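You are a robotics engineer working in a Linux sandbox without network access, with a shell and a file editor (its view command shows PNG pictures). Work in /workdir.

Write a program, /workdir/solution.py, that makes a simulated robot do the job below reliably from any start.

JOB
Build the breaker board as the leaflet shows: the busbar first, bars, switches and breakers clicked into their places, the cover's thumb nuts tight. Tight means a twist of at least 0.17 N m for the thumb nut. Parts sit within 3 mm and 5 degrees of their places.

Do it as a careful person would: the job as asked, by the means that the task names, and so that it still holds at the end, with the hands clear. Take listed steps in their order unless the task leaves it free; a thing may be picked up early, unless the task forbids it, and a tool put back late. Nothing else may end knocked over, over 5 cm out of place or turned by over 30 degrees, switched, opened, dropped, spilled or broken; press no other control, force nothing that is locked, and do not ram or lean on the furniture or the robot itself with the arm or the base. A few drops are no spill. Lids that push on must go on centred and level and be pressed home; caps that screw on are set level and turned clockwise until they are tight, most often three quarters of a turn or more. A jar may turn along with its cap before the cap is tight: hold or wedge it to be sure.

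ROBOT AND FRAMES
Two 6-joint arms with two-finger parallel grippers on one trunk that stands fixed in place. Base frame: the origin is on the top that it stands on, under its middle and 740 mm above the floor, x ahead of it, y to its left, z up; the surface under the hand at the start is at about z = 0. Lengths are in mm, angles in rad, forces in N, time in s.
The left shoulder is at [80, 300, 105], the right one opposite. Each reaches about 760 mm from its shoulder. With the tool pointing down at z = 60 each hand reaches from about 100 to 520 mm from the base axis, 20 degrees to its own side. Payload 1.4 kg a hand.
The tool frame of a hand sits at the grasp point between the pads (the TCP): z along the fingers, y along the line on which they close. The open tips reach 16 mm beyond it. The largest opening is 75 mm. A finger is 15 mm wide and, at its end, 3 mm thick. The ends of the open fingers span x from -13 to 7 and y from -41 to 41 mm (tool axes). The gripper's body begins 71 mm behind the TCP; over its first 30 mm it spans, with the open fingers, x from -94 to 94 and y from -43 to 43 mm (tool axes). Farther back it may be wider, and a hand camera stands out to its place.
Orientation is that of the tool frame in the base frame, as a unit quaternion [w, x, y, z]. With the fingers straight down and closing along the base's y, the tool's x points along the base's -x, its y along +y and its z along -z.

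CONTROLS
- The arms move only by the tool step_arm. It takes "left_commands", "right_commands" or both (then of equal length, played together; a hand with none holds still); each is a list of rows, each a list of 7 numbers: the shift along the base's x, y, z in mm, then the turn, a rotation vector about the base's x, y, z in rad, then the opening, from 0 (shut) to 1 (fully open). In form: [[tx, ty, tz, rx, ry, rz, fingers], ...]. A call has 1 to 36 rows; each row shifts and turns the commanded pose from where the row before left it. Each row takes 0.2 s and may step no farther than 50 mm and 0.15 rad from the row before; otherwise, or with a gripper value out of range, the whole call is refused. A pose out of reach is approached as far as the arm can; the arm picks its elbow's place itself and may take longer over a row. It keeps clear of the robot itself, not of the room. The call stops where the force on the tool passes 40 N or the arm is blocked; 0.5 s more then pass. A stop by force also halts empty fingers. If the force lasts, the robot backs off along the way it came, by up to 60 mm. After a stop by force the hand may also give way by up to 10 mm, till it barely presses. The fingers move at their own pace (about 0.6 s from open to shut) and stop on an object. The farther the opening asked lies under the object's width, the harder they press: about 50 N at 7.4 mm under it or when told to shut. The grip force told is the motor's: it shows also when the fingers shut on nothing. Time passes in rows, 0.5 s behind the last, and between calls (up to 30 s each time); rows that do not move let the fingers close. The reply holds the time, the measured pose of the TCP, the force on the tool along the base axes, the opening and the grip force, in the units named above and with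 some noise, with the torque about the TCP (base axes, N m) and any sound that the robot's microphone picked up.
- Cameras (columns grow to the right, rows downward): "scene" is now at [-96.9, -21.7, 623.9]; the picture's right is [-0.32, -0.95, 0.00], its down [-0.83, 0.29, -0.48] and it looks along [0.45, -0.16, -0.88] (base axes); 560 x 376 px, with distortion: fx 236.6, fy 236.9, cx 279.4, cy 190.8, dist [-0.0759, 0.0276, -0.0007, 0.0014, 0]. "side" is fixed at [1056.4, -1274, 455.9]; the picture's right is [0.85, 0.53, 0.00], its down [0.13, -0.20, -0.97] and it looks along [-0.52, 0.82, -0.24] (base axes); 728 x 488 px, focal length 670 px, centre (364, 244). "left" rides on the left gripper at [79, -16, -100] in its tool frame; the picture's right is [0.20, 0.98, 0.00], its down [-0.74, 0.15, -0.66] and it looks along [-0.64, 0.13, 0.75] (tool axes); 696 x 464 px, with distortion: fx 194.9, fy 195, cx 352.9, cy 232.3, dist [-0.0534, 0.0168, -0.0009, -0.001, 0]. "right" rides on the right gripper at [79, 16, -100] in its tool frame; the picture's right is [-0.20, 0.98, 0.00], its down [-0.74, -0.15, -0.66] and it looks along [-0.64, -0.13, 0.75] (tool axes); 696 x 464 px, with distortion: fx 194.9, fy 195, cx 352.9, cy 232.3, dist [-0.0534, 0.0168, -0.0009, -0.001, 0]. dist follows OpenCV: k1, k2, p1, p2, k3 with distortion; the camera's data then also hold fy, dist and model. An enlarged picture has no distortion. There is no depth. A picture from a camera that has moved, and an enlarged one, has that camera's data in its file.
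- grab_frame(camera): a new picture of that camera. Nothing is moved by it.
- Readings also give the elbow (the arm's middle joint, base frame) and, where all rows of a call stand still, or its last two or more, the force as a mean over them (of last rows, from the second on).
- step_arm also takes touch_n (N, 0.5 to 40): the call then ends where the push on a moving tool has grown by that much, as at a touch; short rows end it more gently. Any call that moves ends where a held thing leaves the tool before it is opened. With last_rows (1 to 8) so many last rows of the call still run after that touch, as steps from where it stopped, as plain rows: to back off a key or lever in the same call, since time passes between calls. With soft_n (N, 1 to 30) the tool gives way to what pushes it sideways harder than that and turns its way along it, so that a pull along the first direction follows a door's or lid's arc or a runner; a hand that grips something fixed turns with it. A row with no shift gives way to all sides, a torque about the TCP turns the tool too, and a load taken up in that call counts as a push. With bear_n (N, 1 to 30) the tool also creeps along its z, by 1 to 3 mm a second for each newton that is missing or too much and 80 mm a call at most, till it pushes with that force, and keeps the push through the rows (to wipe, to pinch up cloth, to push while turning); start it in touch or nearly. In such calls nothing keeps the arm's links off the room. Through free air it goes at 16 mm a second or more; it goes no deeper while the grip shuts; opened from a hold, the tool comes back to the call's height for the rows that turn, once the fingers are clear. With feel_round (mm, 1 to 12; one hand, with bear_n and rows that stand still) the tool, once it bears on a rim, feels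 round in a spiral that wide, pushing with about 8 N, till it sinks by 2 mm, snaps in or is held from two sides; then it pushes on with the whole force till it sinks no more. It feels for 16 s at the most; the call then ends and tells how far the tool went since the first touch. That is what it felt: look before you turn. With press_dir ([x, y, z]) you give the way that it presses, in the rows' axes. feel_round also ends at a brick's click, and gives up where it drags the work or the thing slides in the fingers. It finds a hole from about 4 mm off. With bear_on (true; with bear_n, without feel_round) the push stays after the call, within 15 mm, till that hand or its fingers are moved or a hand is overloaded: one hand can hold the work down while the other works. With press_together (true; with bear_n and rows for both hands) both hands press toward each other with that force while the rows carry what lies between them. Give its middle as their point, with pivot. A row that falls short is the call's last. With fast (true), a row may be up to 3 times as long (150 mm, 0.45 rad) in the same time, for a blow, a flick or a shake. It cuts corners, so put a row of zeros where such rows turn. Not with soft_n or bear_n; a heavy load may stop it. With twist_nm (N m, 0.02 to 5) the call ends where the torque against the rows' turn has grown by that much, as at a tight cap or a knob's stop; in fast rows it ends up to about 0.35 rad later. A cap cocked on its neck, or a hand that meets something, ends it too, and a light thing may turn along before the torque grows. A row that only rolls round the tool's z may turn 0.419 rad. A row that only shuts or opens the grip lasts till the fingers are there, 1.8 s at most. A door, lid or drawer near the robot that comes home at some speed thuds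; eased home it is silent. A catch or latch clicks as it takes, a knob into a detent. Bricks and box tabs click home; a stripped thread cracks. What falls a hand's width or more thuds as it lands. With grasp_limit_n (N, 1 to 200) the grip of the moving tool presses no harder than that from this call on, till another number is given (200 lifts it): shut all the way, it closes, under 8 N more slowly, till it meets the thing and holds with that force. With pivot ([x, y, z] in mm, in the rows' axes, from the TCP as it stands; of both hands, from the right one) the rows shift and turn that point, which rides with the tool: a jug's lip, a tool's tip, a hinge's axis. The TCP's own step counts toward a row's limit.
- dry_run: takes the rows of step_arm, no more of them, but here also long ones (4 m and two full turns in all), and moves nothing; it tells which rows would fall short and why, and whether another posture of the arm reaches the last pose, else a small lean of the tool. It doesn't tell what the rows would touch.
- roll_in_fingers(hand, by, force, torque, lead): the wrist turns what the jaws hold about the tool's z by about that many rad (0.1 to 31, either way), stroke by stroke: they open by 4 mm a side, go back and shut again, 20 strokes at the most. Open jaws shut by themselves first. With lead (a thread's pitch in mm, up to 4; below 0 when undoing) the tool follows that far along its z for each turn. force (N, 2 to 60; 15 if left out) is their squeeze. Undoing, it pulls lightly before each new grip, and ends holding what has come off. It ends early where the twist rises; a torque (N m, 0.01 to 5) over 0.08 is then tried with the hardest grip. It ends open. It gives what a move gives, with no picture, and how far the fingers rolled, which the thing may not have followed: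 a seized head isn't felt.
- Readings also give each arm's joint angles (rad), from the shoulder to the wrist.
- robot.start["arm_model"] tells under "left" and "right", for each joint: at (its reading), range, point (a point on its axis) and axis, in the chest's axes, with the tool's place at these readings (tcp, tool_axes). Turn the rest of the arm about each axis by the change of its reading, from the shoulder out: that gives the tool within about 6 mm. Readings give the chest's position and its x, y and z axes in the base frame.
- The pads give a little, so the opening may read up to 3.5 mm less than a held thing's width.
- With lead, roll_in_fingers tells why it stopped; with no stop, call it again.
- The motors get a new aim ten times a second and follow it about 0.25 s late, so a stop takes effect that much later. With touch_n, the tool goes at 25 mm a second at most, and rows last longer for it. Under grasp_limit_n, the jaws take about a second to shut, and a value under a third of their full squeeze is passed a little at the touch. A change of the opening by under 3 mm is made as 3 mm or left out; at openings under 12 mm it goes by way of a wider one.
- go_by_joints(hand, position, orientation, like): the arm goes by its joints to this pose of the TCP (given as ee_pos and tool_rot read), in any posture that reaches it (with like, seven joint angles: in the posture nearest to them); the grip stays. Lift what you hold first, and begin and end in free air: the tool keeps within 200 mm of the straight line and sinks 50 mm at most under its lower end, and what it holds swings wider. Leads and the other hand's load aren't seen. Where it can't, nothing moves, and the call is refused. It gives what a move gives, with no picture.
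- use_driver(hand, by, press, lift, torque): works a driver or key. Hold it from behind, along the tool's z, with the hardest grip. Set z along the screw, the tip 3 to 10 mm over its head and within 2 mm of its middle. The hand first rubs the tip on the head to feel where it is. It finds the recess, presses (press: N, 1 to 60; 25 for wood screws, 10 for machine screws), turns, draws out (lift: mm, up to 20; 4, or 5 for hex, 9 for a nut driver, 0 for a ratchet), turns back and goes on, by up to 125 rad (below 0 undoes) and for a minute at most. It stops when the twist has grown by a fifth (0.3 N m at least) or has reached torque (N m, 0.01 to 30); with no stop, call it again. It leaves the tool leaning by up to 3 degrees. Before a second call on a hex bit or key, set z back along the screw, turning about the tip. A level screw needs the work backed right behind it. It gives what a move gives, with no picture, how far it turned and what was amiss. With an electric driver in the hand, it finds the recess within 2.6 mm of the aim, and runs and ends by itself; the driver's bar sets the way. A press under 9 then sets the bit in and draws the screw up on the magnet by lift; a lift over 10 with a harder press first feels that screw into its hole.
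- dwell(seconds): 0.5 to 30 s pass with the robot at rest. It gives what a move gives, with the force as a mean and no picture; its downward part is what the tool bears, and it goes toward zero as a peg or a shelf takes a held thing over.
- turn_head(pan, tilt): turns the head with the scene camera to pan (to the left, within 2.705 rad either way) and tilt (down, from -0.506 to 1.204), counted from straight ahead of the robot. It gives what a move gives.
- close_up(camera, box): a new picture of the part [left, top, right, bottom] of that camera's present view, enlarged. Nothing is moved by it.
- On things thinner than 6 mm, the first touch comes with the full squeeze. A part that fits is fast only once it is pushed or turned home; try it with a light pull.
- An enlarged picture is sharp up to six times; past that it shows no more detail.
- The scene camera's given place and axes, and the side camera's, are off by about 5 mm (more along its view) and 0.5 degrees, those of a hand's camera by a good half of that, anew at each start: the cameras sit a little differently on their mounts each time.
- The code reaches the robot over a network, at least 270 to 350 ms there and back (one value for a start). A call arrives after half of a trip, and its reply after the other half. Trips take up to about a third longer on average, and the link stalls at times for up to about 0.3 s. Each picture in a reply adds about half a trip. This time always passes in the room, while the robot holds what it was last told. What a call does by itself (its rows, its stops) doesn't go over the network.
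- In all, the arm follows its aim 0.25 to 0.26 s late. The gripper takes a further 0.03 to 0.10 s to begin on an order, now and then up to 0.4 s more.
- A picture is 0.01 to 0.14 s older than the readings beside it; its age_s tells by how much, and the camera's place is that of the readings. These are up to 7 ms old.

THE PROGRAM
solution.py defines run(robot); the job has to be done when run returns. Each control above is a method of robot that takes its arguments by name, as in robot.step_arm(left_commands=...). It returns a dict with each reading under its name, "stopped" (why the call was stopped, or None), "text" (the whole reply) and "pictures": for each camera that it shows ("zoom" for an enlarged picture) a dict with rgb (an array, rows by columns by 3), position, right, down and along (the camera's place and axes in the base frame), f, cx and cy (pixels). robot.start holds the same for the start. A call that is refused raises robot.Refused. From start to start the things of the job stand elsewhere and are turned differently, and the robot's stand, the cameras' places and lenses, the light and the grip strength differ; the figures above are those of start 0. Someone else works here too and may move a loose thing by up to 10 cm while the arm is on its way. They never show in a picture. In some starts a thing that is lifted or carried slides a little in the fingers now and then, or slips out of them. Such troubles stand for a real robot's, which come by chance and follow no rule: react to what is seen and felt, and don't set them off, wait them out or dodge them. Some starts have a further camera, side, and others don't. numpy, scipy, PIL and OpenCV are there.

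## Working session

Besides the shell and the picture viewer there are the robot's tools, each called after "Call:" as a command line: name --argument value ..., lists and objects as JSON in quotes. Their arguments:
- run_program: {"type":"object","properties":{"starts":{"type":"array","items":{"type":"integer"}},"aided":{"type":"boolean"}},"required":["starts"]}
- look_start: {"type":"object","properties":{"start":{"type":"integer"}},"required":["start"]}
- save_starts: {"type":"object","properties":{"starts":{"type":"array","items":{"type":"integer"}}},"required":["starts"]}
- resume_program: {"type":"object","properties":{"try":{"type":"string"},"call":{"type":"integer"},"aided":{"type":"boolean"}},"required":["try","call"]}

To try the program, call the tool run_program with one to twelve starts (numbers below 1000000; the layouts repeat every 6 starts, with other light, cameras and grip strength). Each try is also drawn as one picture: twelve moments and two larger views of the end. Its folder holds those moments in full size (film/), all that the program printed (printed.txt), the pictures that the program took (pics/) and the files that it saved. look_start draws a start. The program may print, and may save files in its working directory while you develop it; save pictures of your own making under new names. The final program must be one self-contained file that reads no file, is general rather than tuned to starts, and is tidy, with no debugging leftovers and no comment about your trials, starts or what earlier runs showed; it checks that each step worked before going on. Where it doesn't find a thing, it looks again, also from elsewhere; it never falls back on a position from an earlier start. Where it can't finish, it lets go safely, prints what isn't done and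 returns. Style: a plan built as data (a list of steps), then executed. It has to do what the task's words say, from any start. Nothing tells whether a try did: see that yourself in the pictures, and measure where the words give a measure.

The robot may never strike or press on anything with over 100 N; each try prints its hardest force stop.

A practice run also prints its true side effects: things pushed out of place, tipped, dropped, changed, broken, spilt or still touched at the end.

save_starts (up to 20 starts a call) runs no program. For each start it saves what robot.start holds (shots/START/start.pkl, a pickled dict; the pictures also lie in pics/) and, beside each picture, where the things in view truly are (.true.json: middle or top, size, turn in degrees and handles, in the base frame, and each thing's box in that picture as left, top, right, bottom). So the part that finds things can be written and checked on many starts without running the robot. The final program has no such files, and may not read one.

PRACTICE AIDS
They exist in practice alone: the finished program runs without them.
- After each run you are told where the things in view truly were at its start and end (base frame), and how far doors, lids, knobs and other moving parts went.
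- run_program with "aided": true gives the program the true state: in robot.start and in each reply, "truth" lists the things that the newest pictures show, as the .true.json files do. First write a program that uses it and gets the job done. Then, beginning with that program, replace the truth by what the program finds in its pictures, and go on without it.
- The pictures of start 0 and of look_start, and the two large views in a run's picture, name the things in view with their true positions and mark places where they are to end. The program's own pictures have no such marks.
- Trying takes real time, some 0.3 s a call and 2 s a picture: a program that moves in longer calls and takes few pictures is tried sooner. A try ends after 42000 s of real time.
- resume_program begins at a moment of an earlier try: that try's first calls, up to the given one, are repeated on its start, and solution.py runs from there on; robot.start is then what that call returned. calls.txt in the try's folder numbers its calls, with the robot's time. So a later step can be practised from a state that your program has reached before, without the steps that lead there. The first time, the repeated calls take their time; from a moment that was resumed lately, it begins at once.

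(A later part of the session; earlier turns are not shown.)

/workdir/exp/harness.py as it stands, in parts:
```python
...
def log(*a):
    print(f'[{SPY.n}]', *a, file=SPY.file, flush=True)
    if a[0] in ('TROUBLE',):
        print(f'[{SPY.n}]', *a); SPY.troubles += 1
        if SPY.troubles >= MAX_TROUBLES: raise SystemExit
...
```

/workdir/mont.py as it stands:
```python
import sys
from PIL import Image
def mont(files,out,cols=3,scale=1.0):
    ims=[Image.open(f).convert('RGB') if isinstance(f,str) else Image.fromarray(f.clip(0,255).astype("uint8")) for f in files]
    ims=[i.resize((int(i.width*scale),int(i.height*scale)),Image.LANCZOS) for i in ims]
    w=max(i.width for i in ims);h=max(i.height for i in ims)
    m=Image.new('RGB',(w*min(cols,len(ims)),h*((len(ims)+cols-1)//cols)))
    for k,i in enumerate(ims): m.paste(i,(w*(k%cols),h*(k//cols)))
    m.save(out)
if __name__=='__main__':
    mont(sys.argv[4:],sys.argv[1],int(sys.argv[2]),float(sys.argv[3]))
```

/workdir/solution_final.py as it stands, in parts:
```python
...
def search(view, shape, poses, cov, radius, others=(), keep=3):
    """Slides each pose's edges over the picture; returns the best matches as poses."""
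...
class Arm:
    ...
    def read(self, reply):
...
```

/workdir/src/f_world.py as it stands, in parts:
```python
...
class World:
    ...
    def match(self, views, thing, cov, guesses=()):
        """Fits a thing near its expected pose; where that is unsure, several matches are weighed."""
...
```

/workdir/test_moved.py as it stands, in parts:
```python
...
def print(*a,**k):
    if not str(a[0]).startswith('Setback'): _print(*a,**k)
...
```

```bash
cd /workdir && grep "truth thumb" runs/057_start303/log.txt | head -4; ./lg 057 303 0 30 'truth|match' | cut -c1-150; ls runs/057_start303/pics | grep png | tr '\n' ' '; grep -n -A14 "def nut_shape" src/c_models.py; cat dev.py
```

```text
[1]       truth thumb nut [259.0, -195.0, 9.0] -23.0 {'tilt': 0, 'foot_top_z': [0.0, 18.0]}
[1]       truth thumb nut [344.0, -296.0, 9.0] 113.0 {'tilt': 180, 'foot_top_z': [0.0, 18.0]}
[19]       truth thumb nut [344.0, -295.0, 9.0] 113.0 {'tilt': 180, 'foot_top_z': [0.0, 18.0]}
[20]       truth thumb nut [346.0, -296.0, 34.0] 113.0 {'tilt': 179, 'foot_top_z': [25.0, 44.0]}
[11] find thumb nut [(0.89, [266.0, -193.0], [-0.0, -0.0, 1.0]), (0.83, [347.0, -290.0], [-0.0, 0.0, 1.0]), (0.28, [343.0, -49.0], [0.0, -0.0, 1.0])] 
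[11] find thumb nut [(0.83, [347.0, -290.0], [-0.0, 0.0, 1.0]), (0.28, [343.0, -49.0], [0.0, -0.0, 1.0]), (np.float64(0.22), [408.0, -6.0], [0.0, 0.0,
[11] STEP 12 thumb nut t=2326 
[11] MOVE thumb nut [346.9 -290.2] right cost 2.5 tip [0. 0. 6.] tilt 4 lean 0 w 24 direct 
[11] travel right [344. -287. 67.] height 0 spare 1 margins [22 22] 
[18] at grasp [0.6 -0. 0.5 0. 0. 0.3] [0.2 -0.3 0.5] 
[19] squeeze 0 -> 23.4 force 49.3 
[22] in hand [1.5 0.1 -1. -0. 3. 0.2] 23.4 
[22] travel right [295. -123. 129.] height 145 spare 1 margins [22. 19.] 
1496_scene.png 1497_zoom.png 1498_zoom.png 1499_zoom.png 1500_zoom.png 1501_zoom.png 1502_zoom.png 1503_zoom.png 1504_zoom.png 1505_zoom.png 1507_right.png 1508_zoom.png 1510_right.png 1511_zoom.png 1515_right.png 1516_zoom.png 1518_right.png 1519_zoom.png 1521_right.png 1522_zoom.png 1526_right.png 1527_zoom.png 1531_right.png 1532_zoom.png 68:def nut_shape():
69-    """A twelve-sided knob on a collar, with two of its flats across y."""
70-    angles = (np.arange(12) + 0.5) * math.tau / 12
71-    ring = lambda radius, z: [(radius * math.cos(a), radius * math.sin(a), z) for a in angles]
72-    knob = Solid(ring(12.38, 4.4) + ring(12.38, 16.7) + ring(11.4, 17.85), MATT)
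73-    return Shape([knob, rod(0, 0, 7.9, (0, 4.4), MATT), rod(0, 0, 3.3, (17.85, 17.9), (15, 15, 15))], 1.2)
74-
75-
76-def leaflet_shape():
77-    panel = [(x, y + t, z) for x in (-210, 210) for y, z in ((-96, 0), (38, 265)) for t in (0, 3)]
78-    return Shape([Solid(panel, WHITE), box(210, (-93, 96), (0, 2), GREY)], 8.0)
79-
80-
81-def stand_shape():
82-    """The head's pole and the feet of both arms, in the base frame."""
exec(open('/workdir/src/a_geom.py').read())
import json,pickle,glob
from PIL import Image
from mont import mont
np.set_printoptions(precision=2,suppress=True,linewidth=170)
def load(f):
    f=f[:-4] if f.endswith('.png') else f
    c=json.load(open(f+'.json'))
    for k in('position','right','down','along','dist'):
        if k in c: c[k]=np.array(c[k],float)
    c['rgb']=np.array(Image.open(f+'.png').convert('RGB')); return c
def pic(run,n): return load(glob.glob(f'/workdir/runs/{run}/pics/{n:03d}_*.png')[0])
def campose(c): return pose(np.array([c['right'],c['down'],c['along']]).T,c['position'])
def back(c,u,z):
    d=c['along']+c['right']*(u[0]-c['cx'])/c['f']+c['down']*(u[1]-c['cy'])/c['f']
    return c['position']+d*(z-c['position'][2])/d[2]
def rectify(c,T,xr,yr,s=4,grid=10):
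    X,Y=np.meshgrid(np.arange(xr[0],xr[1],1/s),np.arange(yr[1],yr[0],-1/s))
    P=apply(inv(campose(c))@T,np.stack([X,Y,0*X],-1))
    im=cv2.remap(c['rgb'],(c['f']*P[...,0]/P[...,2]+c['cx']-.5).astype('f4'),(c['f']*P[...,1]/P[...,2]+c['cy']-.5).astype('f4'),cv2.INTER_CUBIC)
    return im
def gridded(im,xr,yr,s=4,grid=10):
    im=im.copy()
    for x in range(-(-xr[0]//grid)*grid,xr[1],grid):
        for y in range(-(-yr[0]//grid)*grid,yr[1],grid):
            cv2.circle(im,(int((x-xr[0])*s),int((yr[1]-y)*s)),1,(255,0,0),-1)
        if x%(2*grid)==0: cv2.putText(im,str(x),(int((x-xr[0])*s)-10,12),0,.4,(255,255,0))
    for y in range(-(-yr[0]//grid)*grid,yr[1],grid):
        if y%(2*grid)==0: cv2.putText(im,str(y),(0,int((yr[1]-y)*s)+4),0,.4,(255,255,0))
    return im
for f in('b_shape','d_view'): exec(open(f'/workdir/src/{f}.py').read())
def draw(view,items,others=(),k=2):
    im=cv2.resize(view.rgb,None,fx=k,fy=k,interpolation=cv2.INTER_CUBIC)
    for shape,T in items:
        e=Edges(view,shape,T,[o for o in list(items)+list(others) if o[1] is not T],most=3000)
        for u in e.pixels: cv2.circle(im,tuple(((u+.5)*k*16-8).astype(int)),12,(255,0,0),-1,cv2.LINE_AA,4)
    return im
def shot(run,n):
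    fs=sorted(glob.glob(f'/workdir/runs/{run}/pics/*.png')); out=[]
    for f in fs:
        k=int(f.split('/')[-1][:3])
        if k==n: out.append(View(load(f)))
        elif k>n and out:
            if 'zoom' not in f: break
            v=View(load(f))
            if np.linalg.norm(v.T[:3,3]-out[0].T[:3,3])<1: v.T=out[0].T; out.append(v)
    return out
def bundle(make,P,free,shots,Ts,spacing=2.037,iters=(7,5,4,4,3),others=None,prior=2.):
    P=dict(P); Ts=list(Ts); n=len(free)
    for reach in iters:
        S=Shape(make(P),spacing); Sd=[Shape(make({**P,k:P[k]+1e-4}),spacing) for k in free]
        A=np.eye(n)/prior**2; b=np.zeros(n); sc=[]
        for i,vs in enumerate(shots):
            oth=others[i] if others else ()
            f=fit_pose(vs,S,Ts[i],doubt(10,5),oth,reaches=(reach,),most=2500); T=Ts[i]=f.T; sc.append(f.score)
            H=np.zeros((6+n,6+n)); g=np.zeros(6+n)
            for v in vs:
                e=Edges(v,S,T,oth,2500)
                if len(e)<5: continue
                pl,me=e.candidates(reach); sig=np.hypot(.6,.2*e.scale*reach/3)
                like=me*np.exp(-.5*(pl/sig[:,None]/1.5)**2); sh=like/(like.sum(1,keepdims=True)+.1)
                eye=apply(inv(T),v.T[:3,3]); J=e.jacobian(T,T[:3,3])
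                Jd=np.stack([(((s.outline(eye)[1][e.index]-e.local)@T[:3,:3].T)*J[:,:3]).sum(1)/1e-4 for s in Sd],1)
                J=np.hstack([J,Jd]); w=e.weight/sig**2*.3
                H+=J.T@(J*(w*sh.sum(1))[:,None]); g+=J.T@(w*(sh*pl).sum(1))
            K=np.linalg.inv(H[:6,:6]+np.linalg.inv(doubt(10,5)))
            A+=H[6:,6:]-H[6:,:6]@K@H[:6,6:]; b+=g[6:]-H[6:,:6]@K@g[:6]
        d=np.linalg.solve(A,b)
        for k,x in zip(free,d): P[k]+=x
    sd=np.sqrt(np.diag(np.linalg.inv(A)))
    print(' '.join(f'{k}={P[k]:.2f}({s:.2f})' for k,s in zip(free,sd))); print('scores',np.array(sc))
    return P,Ts
def plot(series,w=500,h=350,title=''):
    im=np.full((h,w,3),255,np.uint8); X=np.concatenate([s[0] for s in series]);Y=np.concatenate([s[1] for s in series])
    x0,x1,y0,y1=X.min(),X.max()+1e-9,Y.min(),Y.max()+1e-9
    f=lambda x,y:(int(40+(x-x0)/(x1-x0)*(w-50)),int(h-20-(y-y0)/(y1-y0)*(h-35)))
    for k in range(5):
        x=x0+(x1-x0)*k/4;y=y0+(y1-y0)*k/4
        cv2.line(im,f(x,y0),f(x,y1),(220,)*3);cv2.line(im,f(x0,y),f(x1,y),(220,)*3)
        cv2.putText(im,f'{x:.3g}',(f(x,y0)[0]-15,h-5),0,.35,(0,0,0));cv2.putText(im,f'{y:.3g}',(0,f(x0,y)[1]),0,.35,(0,0,0))
    cv2.putText(im,title,(60,12),0,.45,(0,0,0))
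    for s,c in zip(series,[(0,0,255),(255,0,0),(0,160,0),(200,120,0),(160,0,160),(0,160,160)]):
        p=[f(x,y) for x,y in zip(*s)]
        cv2.polylines(im,[np.array(p)],False,c,1)
        for u in p: cv2.circle(im,u,2,c,-1)
    return im
def logged(run):
    """(call number, views, state after the following non-picture call's start) for each hand picture of a Spy run"""
    d=glob.glob(f'/workdir/runs/{run}*')[0]; L=pickle.load(open(d+'/log.pkl','rb')); S=pickle.load(open(d+'/states.pkl','rb'))
    fs=[f for f in sorted(glob.glob(d+'/pics/*.png')) if not f.split('/')[-1].startswith('000')]
    calls=[l for l in L if l[1] in('grab_frame','close_up')]; fs=fs[-len(calls):]; out=[]
    for (n,name,k,r),f in zip(calls,fs):
        if name=='grab_frame': out.append([n,k['camera'],[f]])
        elif out: out[-1][0]=n; out[-1][2].append(f)
    res=[]
    for n,cam,ff in out:
        if cam in('left','right'):
            st=S[n]; a=st['arms'][cam]; c=Chain.__new__(Chain); c.__dict__.update(a['chainvars']); e=a['errors']
            tool=moved(c.forward(a['q']+e[:6]),e[6:9]+e[9:12],e[12:])
            res.append(dict(n=n,files=ff,cam=tool@a['mount'],tool=tool,opening=a['opening'],held=None if a['heldi'] is None else st['things'][a['heldi']]['name'],T={t['name']:t['T'] for t in st['things']},side=cam))
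    return res
def views_of(s): return [View(load(f),s['cam']) for f in s['files']]
for f in('c_models','cc_kinds','dd_find'): exec(open(f'/workdir/src/{f}.py').read())
def pano(s,run='015'):
    fs=sorted(glob.glob(f'/workdir/runs/{run}_start{s}/pics/*zoom.png'))[-9:]; return stitched([load(fs[k]) for k in (4,1,3,5,7,0,2,6,8)])
def truth(s):
    t=[]
    for k in (s%6,s%6+6,s%6+12):
      for f in glob.glob(f'/workdir/shots/{k}/pics/*.true.json'):
        for u in json.load(open(f))['things']:
            if not any(u['centre']==v['centre'] for v in t): t.append(u)
    return t
def ground(v,u,z):
    d=v.T[:3,:3]@np.r_[(np.array(u)-v.centre)/v.focal,1]; return v.T[:3,3]+d*(z-v.T[2,3])/d[2]
def log(*a): print(*a)
def d6(A,B):
    D=inv(A)@B; return np.r_[D[:3,3],np.degrees(rotvec_of(D[:3,:3]))].round(1)
for f in('e_arm','f_world','g_plan'): exec(open(f'/workdir/src/{f}.py').read())
class Fake:
    def __init__(s,n): s.start=pickle.load(open(f'/workdir/shots/{n}/start.pkl','rb'))
for f in('h_hand','i_job'): exec(open(f'/workdir/src/{f}.py').read())
class Dump:
    def __init__(s,run):
        s.dir=glob.glob(f'/workdir/runs/{run}*')[0]; s.__dict__.update(pickle.load(open(s.dir+'/dump.pkl','rb')))
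        s.files=[f for f in sorted(glob.glob(s.dir+'/pics/*.png'),key=lambda f:int(f.split('/')[-1].split('_')[0])) if not f.split('/')[-1].startswith('000_')][-s.pics:]
    def views(s,m): return [View(load(s.files[t-1]),T) for t,T in m['views']]
    def shape(s,name,merged):
        sh=KINDS[name].shape
        return Shape(sh.solids+[x.shifted(p) for n,p in merged for x in KINDS[n].shape.solids],3.0) if name=='board' and merged else sh
    def others(s,m): return [(stand_shape(),np.eye(4))]+[(s.shape(n,m['merged']),T) for n,T in m['others']]+[b for side,o,T in m['arms'] for b in((fingers_shape(round(o)),T),(palm_shape(side),T))]
    def at(s,n): return [m for m in s.matches if m['n']==n]
    def overlay(s,n,which=None,k=1.0):
        ims=None
        for m in s.at(n):
            vs=s.views(m); T=m['fit'][0] if m['fit'] else m['prior']
            if ims is None: ims={t:cv2.resize(v.rgb,None,fx=k,fy=k,interpolation=cv2.INTER_CUBIC) for (t,_),v in zip(m['views'],vs)}
            for (t,_),v in zip(m['views'],vs):
                if t in ims:
                    for u in Edges(v,s.shape(m['name'],m['merged']),T,s.others(m),2500).pixels: cv2.circle(ims[t],tuple((((u+.5)*k-.5)*16).astype(int)),10,(0,255,255) if m['name']=='board' else (255,0,255),-1,cv2.LINE_AA,4)
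        ims=list(ims.values()); return ims if which is None else [ims[i] for i in which]
    def world(s,n):
        class R: start=s.start
        w=World(R,[st.part for st in PLAN]); st=pickle.loads(pickle.dumps(s.states[n])); w.elbow_room=s.elbow_room; w.__dict__.update(st['rest']); things=[]
        for d in st['things']:
            t=Thing(KINDS[d.pop('name')],d['T'],1,1); (w.fixed if d.pop('fixed') else w.loose).append(t); t.__dict__.update(d); things.append(t)
        w.board=next((t for t in w.fixed if t.kind.name=='board'),None); w.board and setattr(w.board,"shape",s.shape("board",st["merged"]))
        for a,d in zip(w.arms,st['arms']):
            i=d.pop('heldi'); a.__dict__.update(d); a.held=None if i is None else things[i]
        return w
def pano2(run):
    fs=sorted(glob.glob(f'/workdir/runs/{run}*/pics/*zoom.png'),key=lambda f:int(f.split('/')[-1].split('_')[0]))[-9:]; v=stitched([load(f) for f in fs]); v.even_out(TABLE_SAMPLES); return v
def calls(run,a,b,side):
    D=Dump(run)
    for n,name,k,r in D.calls:
        if a<=n<=b and name=='step_arm' and side+'_commands' in k:
            rows=np.array(k[side+'_commands']); odd=[l[:200] for l in r['text'].split('\n') if not l.startswith(('t:','left_','right_','chest','head','right joints','left joints','truth'))]
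            print(n,len(rows),rows[:,:3].sum(0).round(0),np.array(r[side+'_ee_pos']).round(0),np.array(r[side+'_joint angles'])[[0,1,3,4,5,6]],np.array(r[side+'_wrist_force']).round(0),r[side+'_width'],*odd)
def pano1(run):
    fs=sorted(glob.glob(f'/workdir/runs/{run}*/pics/*zoom.png'),key=lambda f:int(f.split('/')[-1].split('_')[0]))[2:11]; v=stitched([load(f) for f in fs]); v.even_out(TABLE_SAMPLES); return v
```

```bash
cd /workdir && P=runs/057_start303/pics; python3 mont.py /tmp/m.png 3 0.6 $P/1508_zoom.png $P/1511_zoom.png $P/1516_zoom.png $P/1519_zoom.png $P/1522_zoom.png $P/1532_zoom.png
python3 - <<'EOF'
import sys; sys.path.insert(0,'/workdir')
exec(open('/workdir/dev.py').read())
import os
rs=sorted(glob.glob('/workdir/runs/04[0-8]_*/dump.pkl'))
print(len(rs), [r.split('/')[-2] for r in rs])
EOF
```

```text
42 ['040_start60', '040_start61', '040_start62', '040_start63', '040_start64', '040_start65', '040_start66', '040_start67', '040_start68', '040_start69', '040_start70', '040_start71', '041_start72', '041_start73', '041_start74', '041_start75', '041_start76', '041_start77', '041_start78', '041_start79', '041_start80', '041_start81', '041_start82', '041_start83', '042_start72', '042_start73', '042_start74', '042_start80', '043_start84', '043_start85', '043_start86', '043_start87', '043_start88', '043_start89', '044_start81', '045_start81', '047_start112', '047_start113', '047_start114', '047_start115', '048_start112', '048_start115']
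```

View /tmp/m.png

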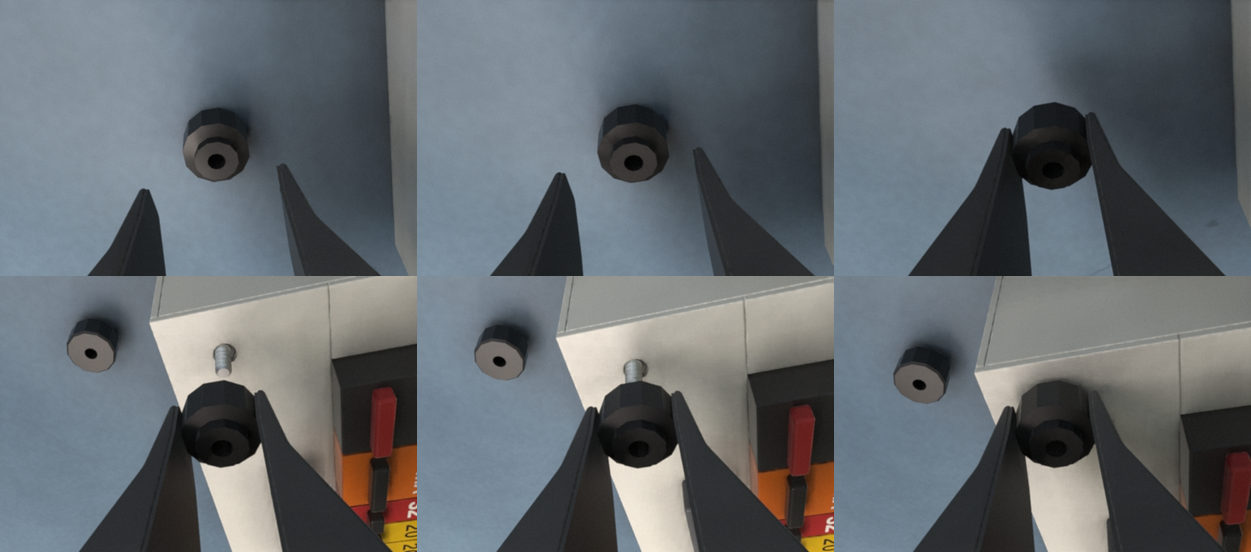

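```bash
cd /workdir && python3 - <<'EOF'
import glob,re,collections
moves=collections.Counter(); slips=collections.defaultdict(list)
for f in sorted(glob.glob('/workdir/runs/0*/log.txt')):
    run=f.split('/')[-2]
    if run[:3] in('043','050','051','052','053','054'): continue
    L=open(f).read().split('\n'); cur=None
    for i,l in enumerate(L):
        m=re.match(r'\[(\d+)\] MOVE ([a-z ]+) \[',l)
        if m: cur=m[2]; moves[cur]+=1
        if 'TROUBLE' in l and ('slipped' in l or 'not come up' in l) and cur:
            after=[x for x in L[i:i+60] if 'truth' in x and cur in x]
            t=re.search(r"\[([-\d., ]+)\] [-\d.]+ \{'tilt': (\d+)",after[-1]) if after else None
            slips[cur].append((run,re.match(r'\[(\d+)',l)[1], t and (t[1].split()[-1],t[2])))
for k in moves: print(k,moves[k],len(slips[k]),[(s[0][4:],s[2]) for s in slips[k]])
EOF
cat src/g_plan.py
```

```text
busbar 69 0 []
blue neutral bar 66 0 []
green earth bar 111 0 []
black main switch 104 4 [('start45', ('62.0', '0')), ('start57', None), ('start72', ('71.0', '0')), ('start73', ('73.0', '1'))]
orange safety switch 63 5 [('start36', None), ('start54', ('62.0', '0')), ('start58', None), ('start66', ('62.0', '0')), ('start112', ('62.0', '0'))]
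red breaker 97 0 []
yellow breaker 185 5 [('start66', ('64.0', '1')), ('start83', ('37.0', '90')), ('start112', ('37.0', '0')), ('start115', ('9.0', '90')), ('start115', ('60.0', '0'))]
blue breaker 152 2 [('start78', ('64.0', '1')), ('start114', ('62.0', '1'))]
green breaker 117 6 [('start18', ('69.0', '2')), ('start49', ('9.0', '90')), ('start59', ('9.0', '90')), ('start59', ('9.0', '90')), ('start112', ('69.0', '2')), ('start115', ('68.0', '1'))]
cover 87 4 [('start18', None), ('start51', ('55.0', '0')), ('start66', ('70.0', '1')), ('start112', ('67.0', '1'))]
thumb nut 95 0 []


# ---------------------------------------------------------------- finding grasps, free places and ways

APPROACH = 45.0
JAW_PLAY, TIGHT_PLAY = 16.0, 7.0
JOINT_STEP = vec(0.05, 0.05, 0.07, 0.1, 0.1, 0.1)   # how finely a way is checked, rad


def nearness(shape, T, bodies, enough):
    """The distance from a posed shape to the bodies and to the table, up to 'enough'."""
    for other, at in bodies:
        enough = separation(shape, T, other, at, enough)
    return enough


def shortfall(value, least, ample):
    """A cost that grows from 0 to 4 as a margin shrinks from ample to the least that will do."""
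    return math.inf if value < least else 4 * max(0.0, (ample - value) / (ample - least))


def bulk_room(world, arm, q):
    """How near the forearm and the wrist come to anything at the angles q."""
    middles, radii = arm.bulk(q)
    low = (middles[:, 2] - radii).min()
    return min(low, *((shape.distance(apply(inv(T), middles)) - radii).min()
                      for shape, T in world.bodies(arm.held) if apply(T, shape.middle)[2] + shape.radius > low - 30))


def posture_cost(world, arm, q, tool):
    """How near a posture comes to the other arm at rest, to tall things, and to poses where something went wrong."""
    other = next(a for a in world.arms if a is not arm)
    apart = np.linalg.norm(arm.skeleton(q)[:, None] - other.skeleton(other.home), axis=2).min()
    misses = [gap(tool, T) for side, T in world.mishaps if side == arm.side]
    failures = sum(np.linalg.norm(d) < 30 and np.linalg.norm(w) < 0.3 for d, w in misses)
    cost = shortfall(apart, 165, 200) + shortfall(bulk_room(world, arm, q), 8, 22)
    return cost + (3 * failures if failures < 2 else math.inf)


def pick_cost(world, arm, thing, T, grasp):
    """How awkward it is to take the thing, or to leave it, at the pose T with this grasp."""
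    tool = T @ grasp.T
    q = arm.angles(tool) if grasp.suits(T) else None
    cost = shortfall(arm.chain.room(q), 0.03, 0.15)
    if cost == math.inf:
        return cost
    back = tool @ shift(0, 0, -APPROACH)
    cost += shortfall(arm.room(back, q), 0.02, 0.06)
    cost += posture_cost(world, arm, q, tool)
    if cost == math.inf:
        return cost
    others, palm = world.bodies(thing), palm_shape(arm.side)
    fingers = fingers_shape(round(grasp.width + JAW_PLAY))
    for at in (tool, back):
        cost += shortfall(nearness(fingers, at, others, 8), 2.5, 8)
        cost += shortfall(nearness(palm, at, others + [(thing.shape, T)], min(20, height_of(palm, at))), 6, 20)
    skin = apply(T, thing.shape.skin[::len(thing.shape.skin) // 30 + 1])
    return cost + shortfall(in_sight(skin, (back @ arm.mount)[:3, 3], others).mean(), 0.3, 0.85)


def seat_cost(world, arm, thing, tool, width, approach):
    """How awkward it is to work at this pose of the tool, and to come to it from so far away."""
    q, above = arm.angles(tool), moved(tool, approach)
    cost = shortfall(arm.chain.room(q), 0.06, 0.25)
    if cost < math.inf:
        cost += shortfall(arm.room(above, q), 0.03, 0.1)
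    if cost < math.inf:
        others = world.bodies(thing)
        cost += shortfall(nearness(palm_shape(arm.side), tool, others, 18), 6, 18)
        cost += shortfall(nearness(fingers_shape(round(width + 8)), tool, others, 0.5), 0, 0.5)
    return cost


Option = collections.namedtuple('Option', 'cost arm grasp start end')


def cheapest(options):
    return min((o for o in options if o.cost < math.inf), key=lambda o: o.cost, default=None)


def fittings(world, thing, seat, approach):
    """The arms and grasps with which a thing can be put into its place, the best first."""
    found = []
    for arm, grasp in itertools.product(world.arms, thing.kind.fitting):
        ends = [seat @ twin for twin in thing.kind.twins]
        found.append(cheapest(Option(grasp.cost + seat_cost(world, arm, thing, end @ grasp.T, grasp.width, approach),
                                     arm, grasp, None, end) for end in ends))
    return sorted(filter(None, found), key=lambda o: o.cost)


def taking(world, thing, T, option):
    """The option with the best of the thing's like poses at T to start from."""
    return cheapest(option._replace(cost=option.cost + pick_cost(world, option.arm, thing, T @ twin, option.grasp),
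                                    start=T @ twin) for twin in thing.kind.twins)


def direct_move(world, thing, options):
    best = None
    for option in options:
        if best is None or option.cost < best.cost:
            best = cheapest(filter(None, [best, taking(world, thing, thing.T, option)]))
    return best


def free_places(world, thing):
    """Points of the table with room for the thing, in the head's sight and well off its pole, the nearest first."""
    places = world.open_table(np.linalg.norm(thing.shape.high[:2]) + 10, thing.shape.high[:2].min() + 30, thing)
    places = places[in_sight(places + 8 * UP, world.head, world.bodies(thing)) & (np.linalg.norm(places, axis=1) > 145)]
    for other in world.loose:
        if other.hemmed_in and other is not thing:
            places = places[np.linalg.norm(places - other.T[:3, 3], axis=1) > 190]
    return places[np.argsort(np.linalg.norm(places - thing.T[:3, 3], axis=1))]


def best_place(world, thing, holds, rest, next_holds, worst):
    """The best hold and free place to put a thing into one of its rests, and to take it again from there.

    Taking it again counts with 'worst' at the most, so that a place from which that fails may serve as a stage.
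    """
    best, tried = Option(math.inf, None, None, None, None), 0
    shoulder = (next_holds or holds)[0].arm.chain.points[0]
    for place in free_places(world, thing):
        out = place - shoulder
        if not 190 < np.linalg.norm(out[:2]) < 480:
            continue
        for swing in sorted(np.arange(-6, 7) / 2, key=abs):
            end = flat_pose(*place[:2], math.atan2(out[1], out[0]) + swing) @ rest
            cost = shortfall(nearness(thing.shape, end, world.bodies(thing), 40), 18, 40) + tried / 10
            cost += np.linalg.norm(place - thing.T[:3, 3]) / 150
            cost += 0 if thing.upright() else shortfall(np.linalg.norm(place), 0, 300)
            if cost < math.inf and next_holds:
                resting = thing.kind.levelled(end)
                cost += min(worst, *(2 * pick_cost(world, o.arm, thing, resting, o.grasp) for o in next_holds))
            for hold in holds:
                if cost + hold.cost < best.cost:
                    total = cost + hold.cost + pick_cost(world, hold.arm, thing, end, hold.grasp)
                    total += shortfall(600 - np.linalg.norm((place - hold.arm.chain.points[0])[:2]), 0, 100)
                    best = min(best, hold._replace(cost=total, end=end), key=lambda o: o.cost)
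        tried += 1
        if best.cost < holds[0].cost + tried / 10:
            break
    return cheapest([best])


def setting_down(world, thing, holds, then=()):
    """How to put a thing down: upright for the options 'then', or else lying so that it can be stood up next."""
    kind = thing.kind
    for rest in kind.rests:
        if rest is not kind.rests[0]:
            then = [Option(0, arm, grasp, None, None) for arm in world.arms for grasp in kind.moving
                    if grasp.suits(rest) and any(map(grasp.suits, kind.landings(kind.rests[0])))]
        for landing in kind.landings(rest):
            usable = sorted((hold for hold in holds if hold.grasp.suits(landing)), key=lambda o: o.cost)[:6]
            move = usable and best_place(world, thing, usable, landing, then, math.inf if thing.upright() else 25)
            if move or thing.upright() and then:
                return move or None


def shifting_move(world, thing, then=()):
    """A move that brings the thing to where the options 'then' can take it, or a stage nearer to that."""
    holds = [taking(world, thing, thing.T, Option(grasp.cost, arm, grasp, None, None))
             for grasp in thing.kind.moving for arm in world.arms]
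    return setting_down(world, thing, list(filter(None, holds)), then)


def clearing_move(world, thing):
    """The nearest neighbour of a thing that can be shifted away from it, and the move that does so."""
    thing.hemmed_in = True
    apart = lambda other: np.linalg.norm(gap(other.T, thing.T)[0])
    for other in sorted((t for t in world.loose if t is not thing and apart(t) < 190), key=apart):
        move = shifting_move(world, other)
        if move:
            return move, other
    return None, None


def clearance(world, arm, q, enough=30.0):
    """How near the arm at the angles q, and its load, come to anything."""
    T = arm.tool(q)
    moving = [(fingers_shape(round(arm.grip if arm.held is None else arm.opening)), T), (palm_shape(arm.side), T)]
    if arm.held:
        moving.append((arm.held.shape, T @ arm.held.in_hand))
    others = world.bodies(arm.held) + [body for a in world.arms if a is not arm for body in a.bodies()]
    for shape, at in moving:
        enough = nearness(shape, at, others, min(enough, height_of(shape, at)))
    return min(enough, bulk_room(world, arm, q))


def way_up(arm, q, height):
    """The joint angles on the way straight up to a height; the tool leans outward where it must."""
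    T = arm.tool(q)
    route, lean = [q], 0.0
    count = math.ceil((height - T[2, 3]) / 20)
    for k in range(count):
        while True:
            goal = moved(T, UP * (height - T[2, 3]) * (k + 1) / count, np.cross(UP, arm.inward(T)) * lean)
            q = arm.angles(goal, route[-1])
            if arm.chain.room(q) > min(0.06, arm.chain.room(route[0])):
                break
            lean += 0.035
            if lean > 1.0:
                return None
        route.append(q)
    return route


def way_across(start, end):
    return list(np.linspace(start, end, int(np.abs((end - start) / JOINT_STEP).max()) + 2))


def straightened(route, free):
    """The route with its corners cut wherever the shorter way is free."""
    done, rest = route[:1], route[1:]
    while rest:
        far = next((i for i in range(len(rest) - 1, 0, -1) if all(map(free, way_across(done[-1], rest[i])))), 0)
        done, rest = done + way_across(done[-1], rest[far])[1:], rest[far + 1:]
    return done


def detour(world, arm, end, margins):
    """A way to the angles 'end' through a tight spot: branches grow from both ends at random till two of them meet."""
    ends, chance = (arm.q, end), np.random.default_rng(0)
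    room = min(0.04, *map(arm.chain.room, ends)) - 0.01

    def free(q):
        need = min(20, *(margin - 1 + 3 * np.abs((q - e) / JOINT_STEP).max() for margin, e in zip(margins, ends)))
        return arm.chain.room(q) > room and clearance(world, arm, q, need) >= need

    corners = [*ends, np.r_[arm.q[0], arm.home[1:]]]
    trees = [[[q]] for q in ends]
    for k in range(600):
        aim = chance.uniform(np.min(corners, axis=0) - 0.5, np.max(corners, axis=0) + 0.5)
        for tree in trees[::1 if k % 2 else -1]:
            branch = min(tree, key=lambda branch: np.linalg.norm((branch[-1] - aim) / JOINT_STEP))
            tree.append(branch + list(itertools.takewhile(free, way_across(branch[-1], aim)[1:])))
            aim = tree[-1][-1]
        if np.allclose(trees[0][-1][-1], trees[1][-1][-1]):
            log('   detour', k)  #DBG
            return straightened(trees[0][-1] + trees[1][-1][::-1], free)
    return None


def way_to(world, arm, end):
    """Up, across and down to the joint angles 'end', along the lowest way that keeps clear of everything."""
    margins = [min(22, clearance(world, arm, q)) for q in (arm.q, end)]
    lowest, ways = min(arm.tool()[2, 3], arm.tool(end)[2, 3]), []
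    for height in (0, 70, 95, 120, 145, 170, 200, 230, 260, 300):
        if 0 < height < lowest + 8:
            continue
        up, down = way_up(arm, arm.q, height), way_up(arm, end, height)
        if not (up and down):
            continue
        across = way_across(up[-1], down[-1])
        needs = [(q, min(22, margins[0] + 3 * k, margins[1] + 3 * (len(across) - 1 - k))) for k, q in enumerate(across)]
        needs += [(q, margin - 2) for route, margin in zip((up, down), margins) for q in route[1:-1]]
        spare = min(clearance(world, arm, q, need + 1) - need for q, need in needs)
        ways.append((spare, up[1:-1] + across + down[-2::-1]))
        if spare > -1:
            break
    spare, route = max(ways, key=lambda way: way[0], default=(-math.inf, None))
    log('   travel', arm.side, arm.tool(end)[:3, 3].round(), 'height', height, 'spare', round(spare, 1), 'margins', np.round(margins))  #DBG
    if spare < -6:
        route = detour(world, arm, end, margins) or (route if spare > -12 else None)
    if route is None:
        raise Trouble('there is no free way')
    return route


def lookout(world, points):
    """The arm and the tool's pose from which a hand's camera sees the most of these points, and which it sees well."""
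    outlooks, reaches, rolls = [], ((260, 0), (400, 0.35), (480, 0.55), (560, 0.8)), (0, 1.2, -1.2, 1.9, -1.9)
    for arm, bearing, (radius, tilt), roll in itertools.product(world.arms, np.arange(-6, 7) / 4, reaches, rolls):
        frame = flat_pose(*arm.chain.points[0][:2], bearing)
        tool = frame @ pose(rot((0, -tilt, 0)) @ FINGERS_DOWN @ rot((0, 0, roll)), (radius, 0, 160))
        q = arm.angles(tool)
        if arm.chain.room(q) > 0.05 and posture_cost(world, arm, q, tool) < 4 and clearance(world, arm, q) > 25:
            eye, hand = tool @ arm.mount, [(fingers_shape(round(arm.opening)), tool), (palm_shape(arm.side), tool)]
            ahead = apply(inv(eye), points)
            seen = (np.abs(ahead[:, :2]) < ahead[:, 2:] * (1.4, 0.9)).all(1) & (np.linalg.norm(ahead, axis=1) < 450)
            seen &= in_sight(points, eye[:3, 3], hand) & in_sight(points, eye[:3, 3] * (1, 1, 0.6), world.bodies())
            outlooks.append((arm, tool, seen))
    return max(outlooks, key=lambda outlook: outlook[2].sum())


def travel(world, arm, end):
    if arm.chain.room(end) < 0:
        raise Trouble('the hand does not reach there')
    for _ in range(2):
        arm.play(arm.lead(way_to(world, arm, end)), rest=3)
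        d, w = gap(arm.tool(), arm.tool(end))
        if np.linalg.norm(d) < 25 and np.linalg.norm(w) < 0.12:
            return
    raise Trouble('the arm was stopped on its way')
```

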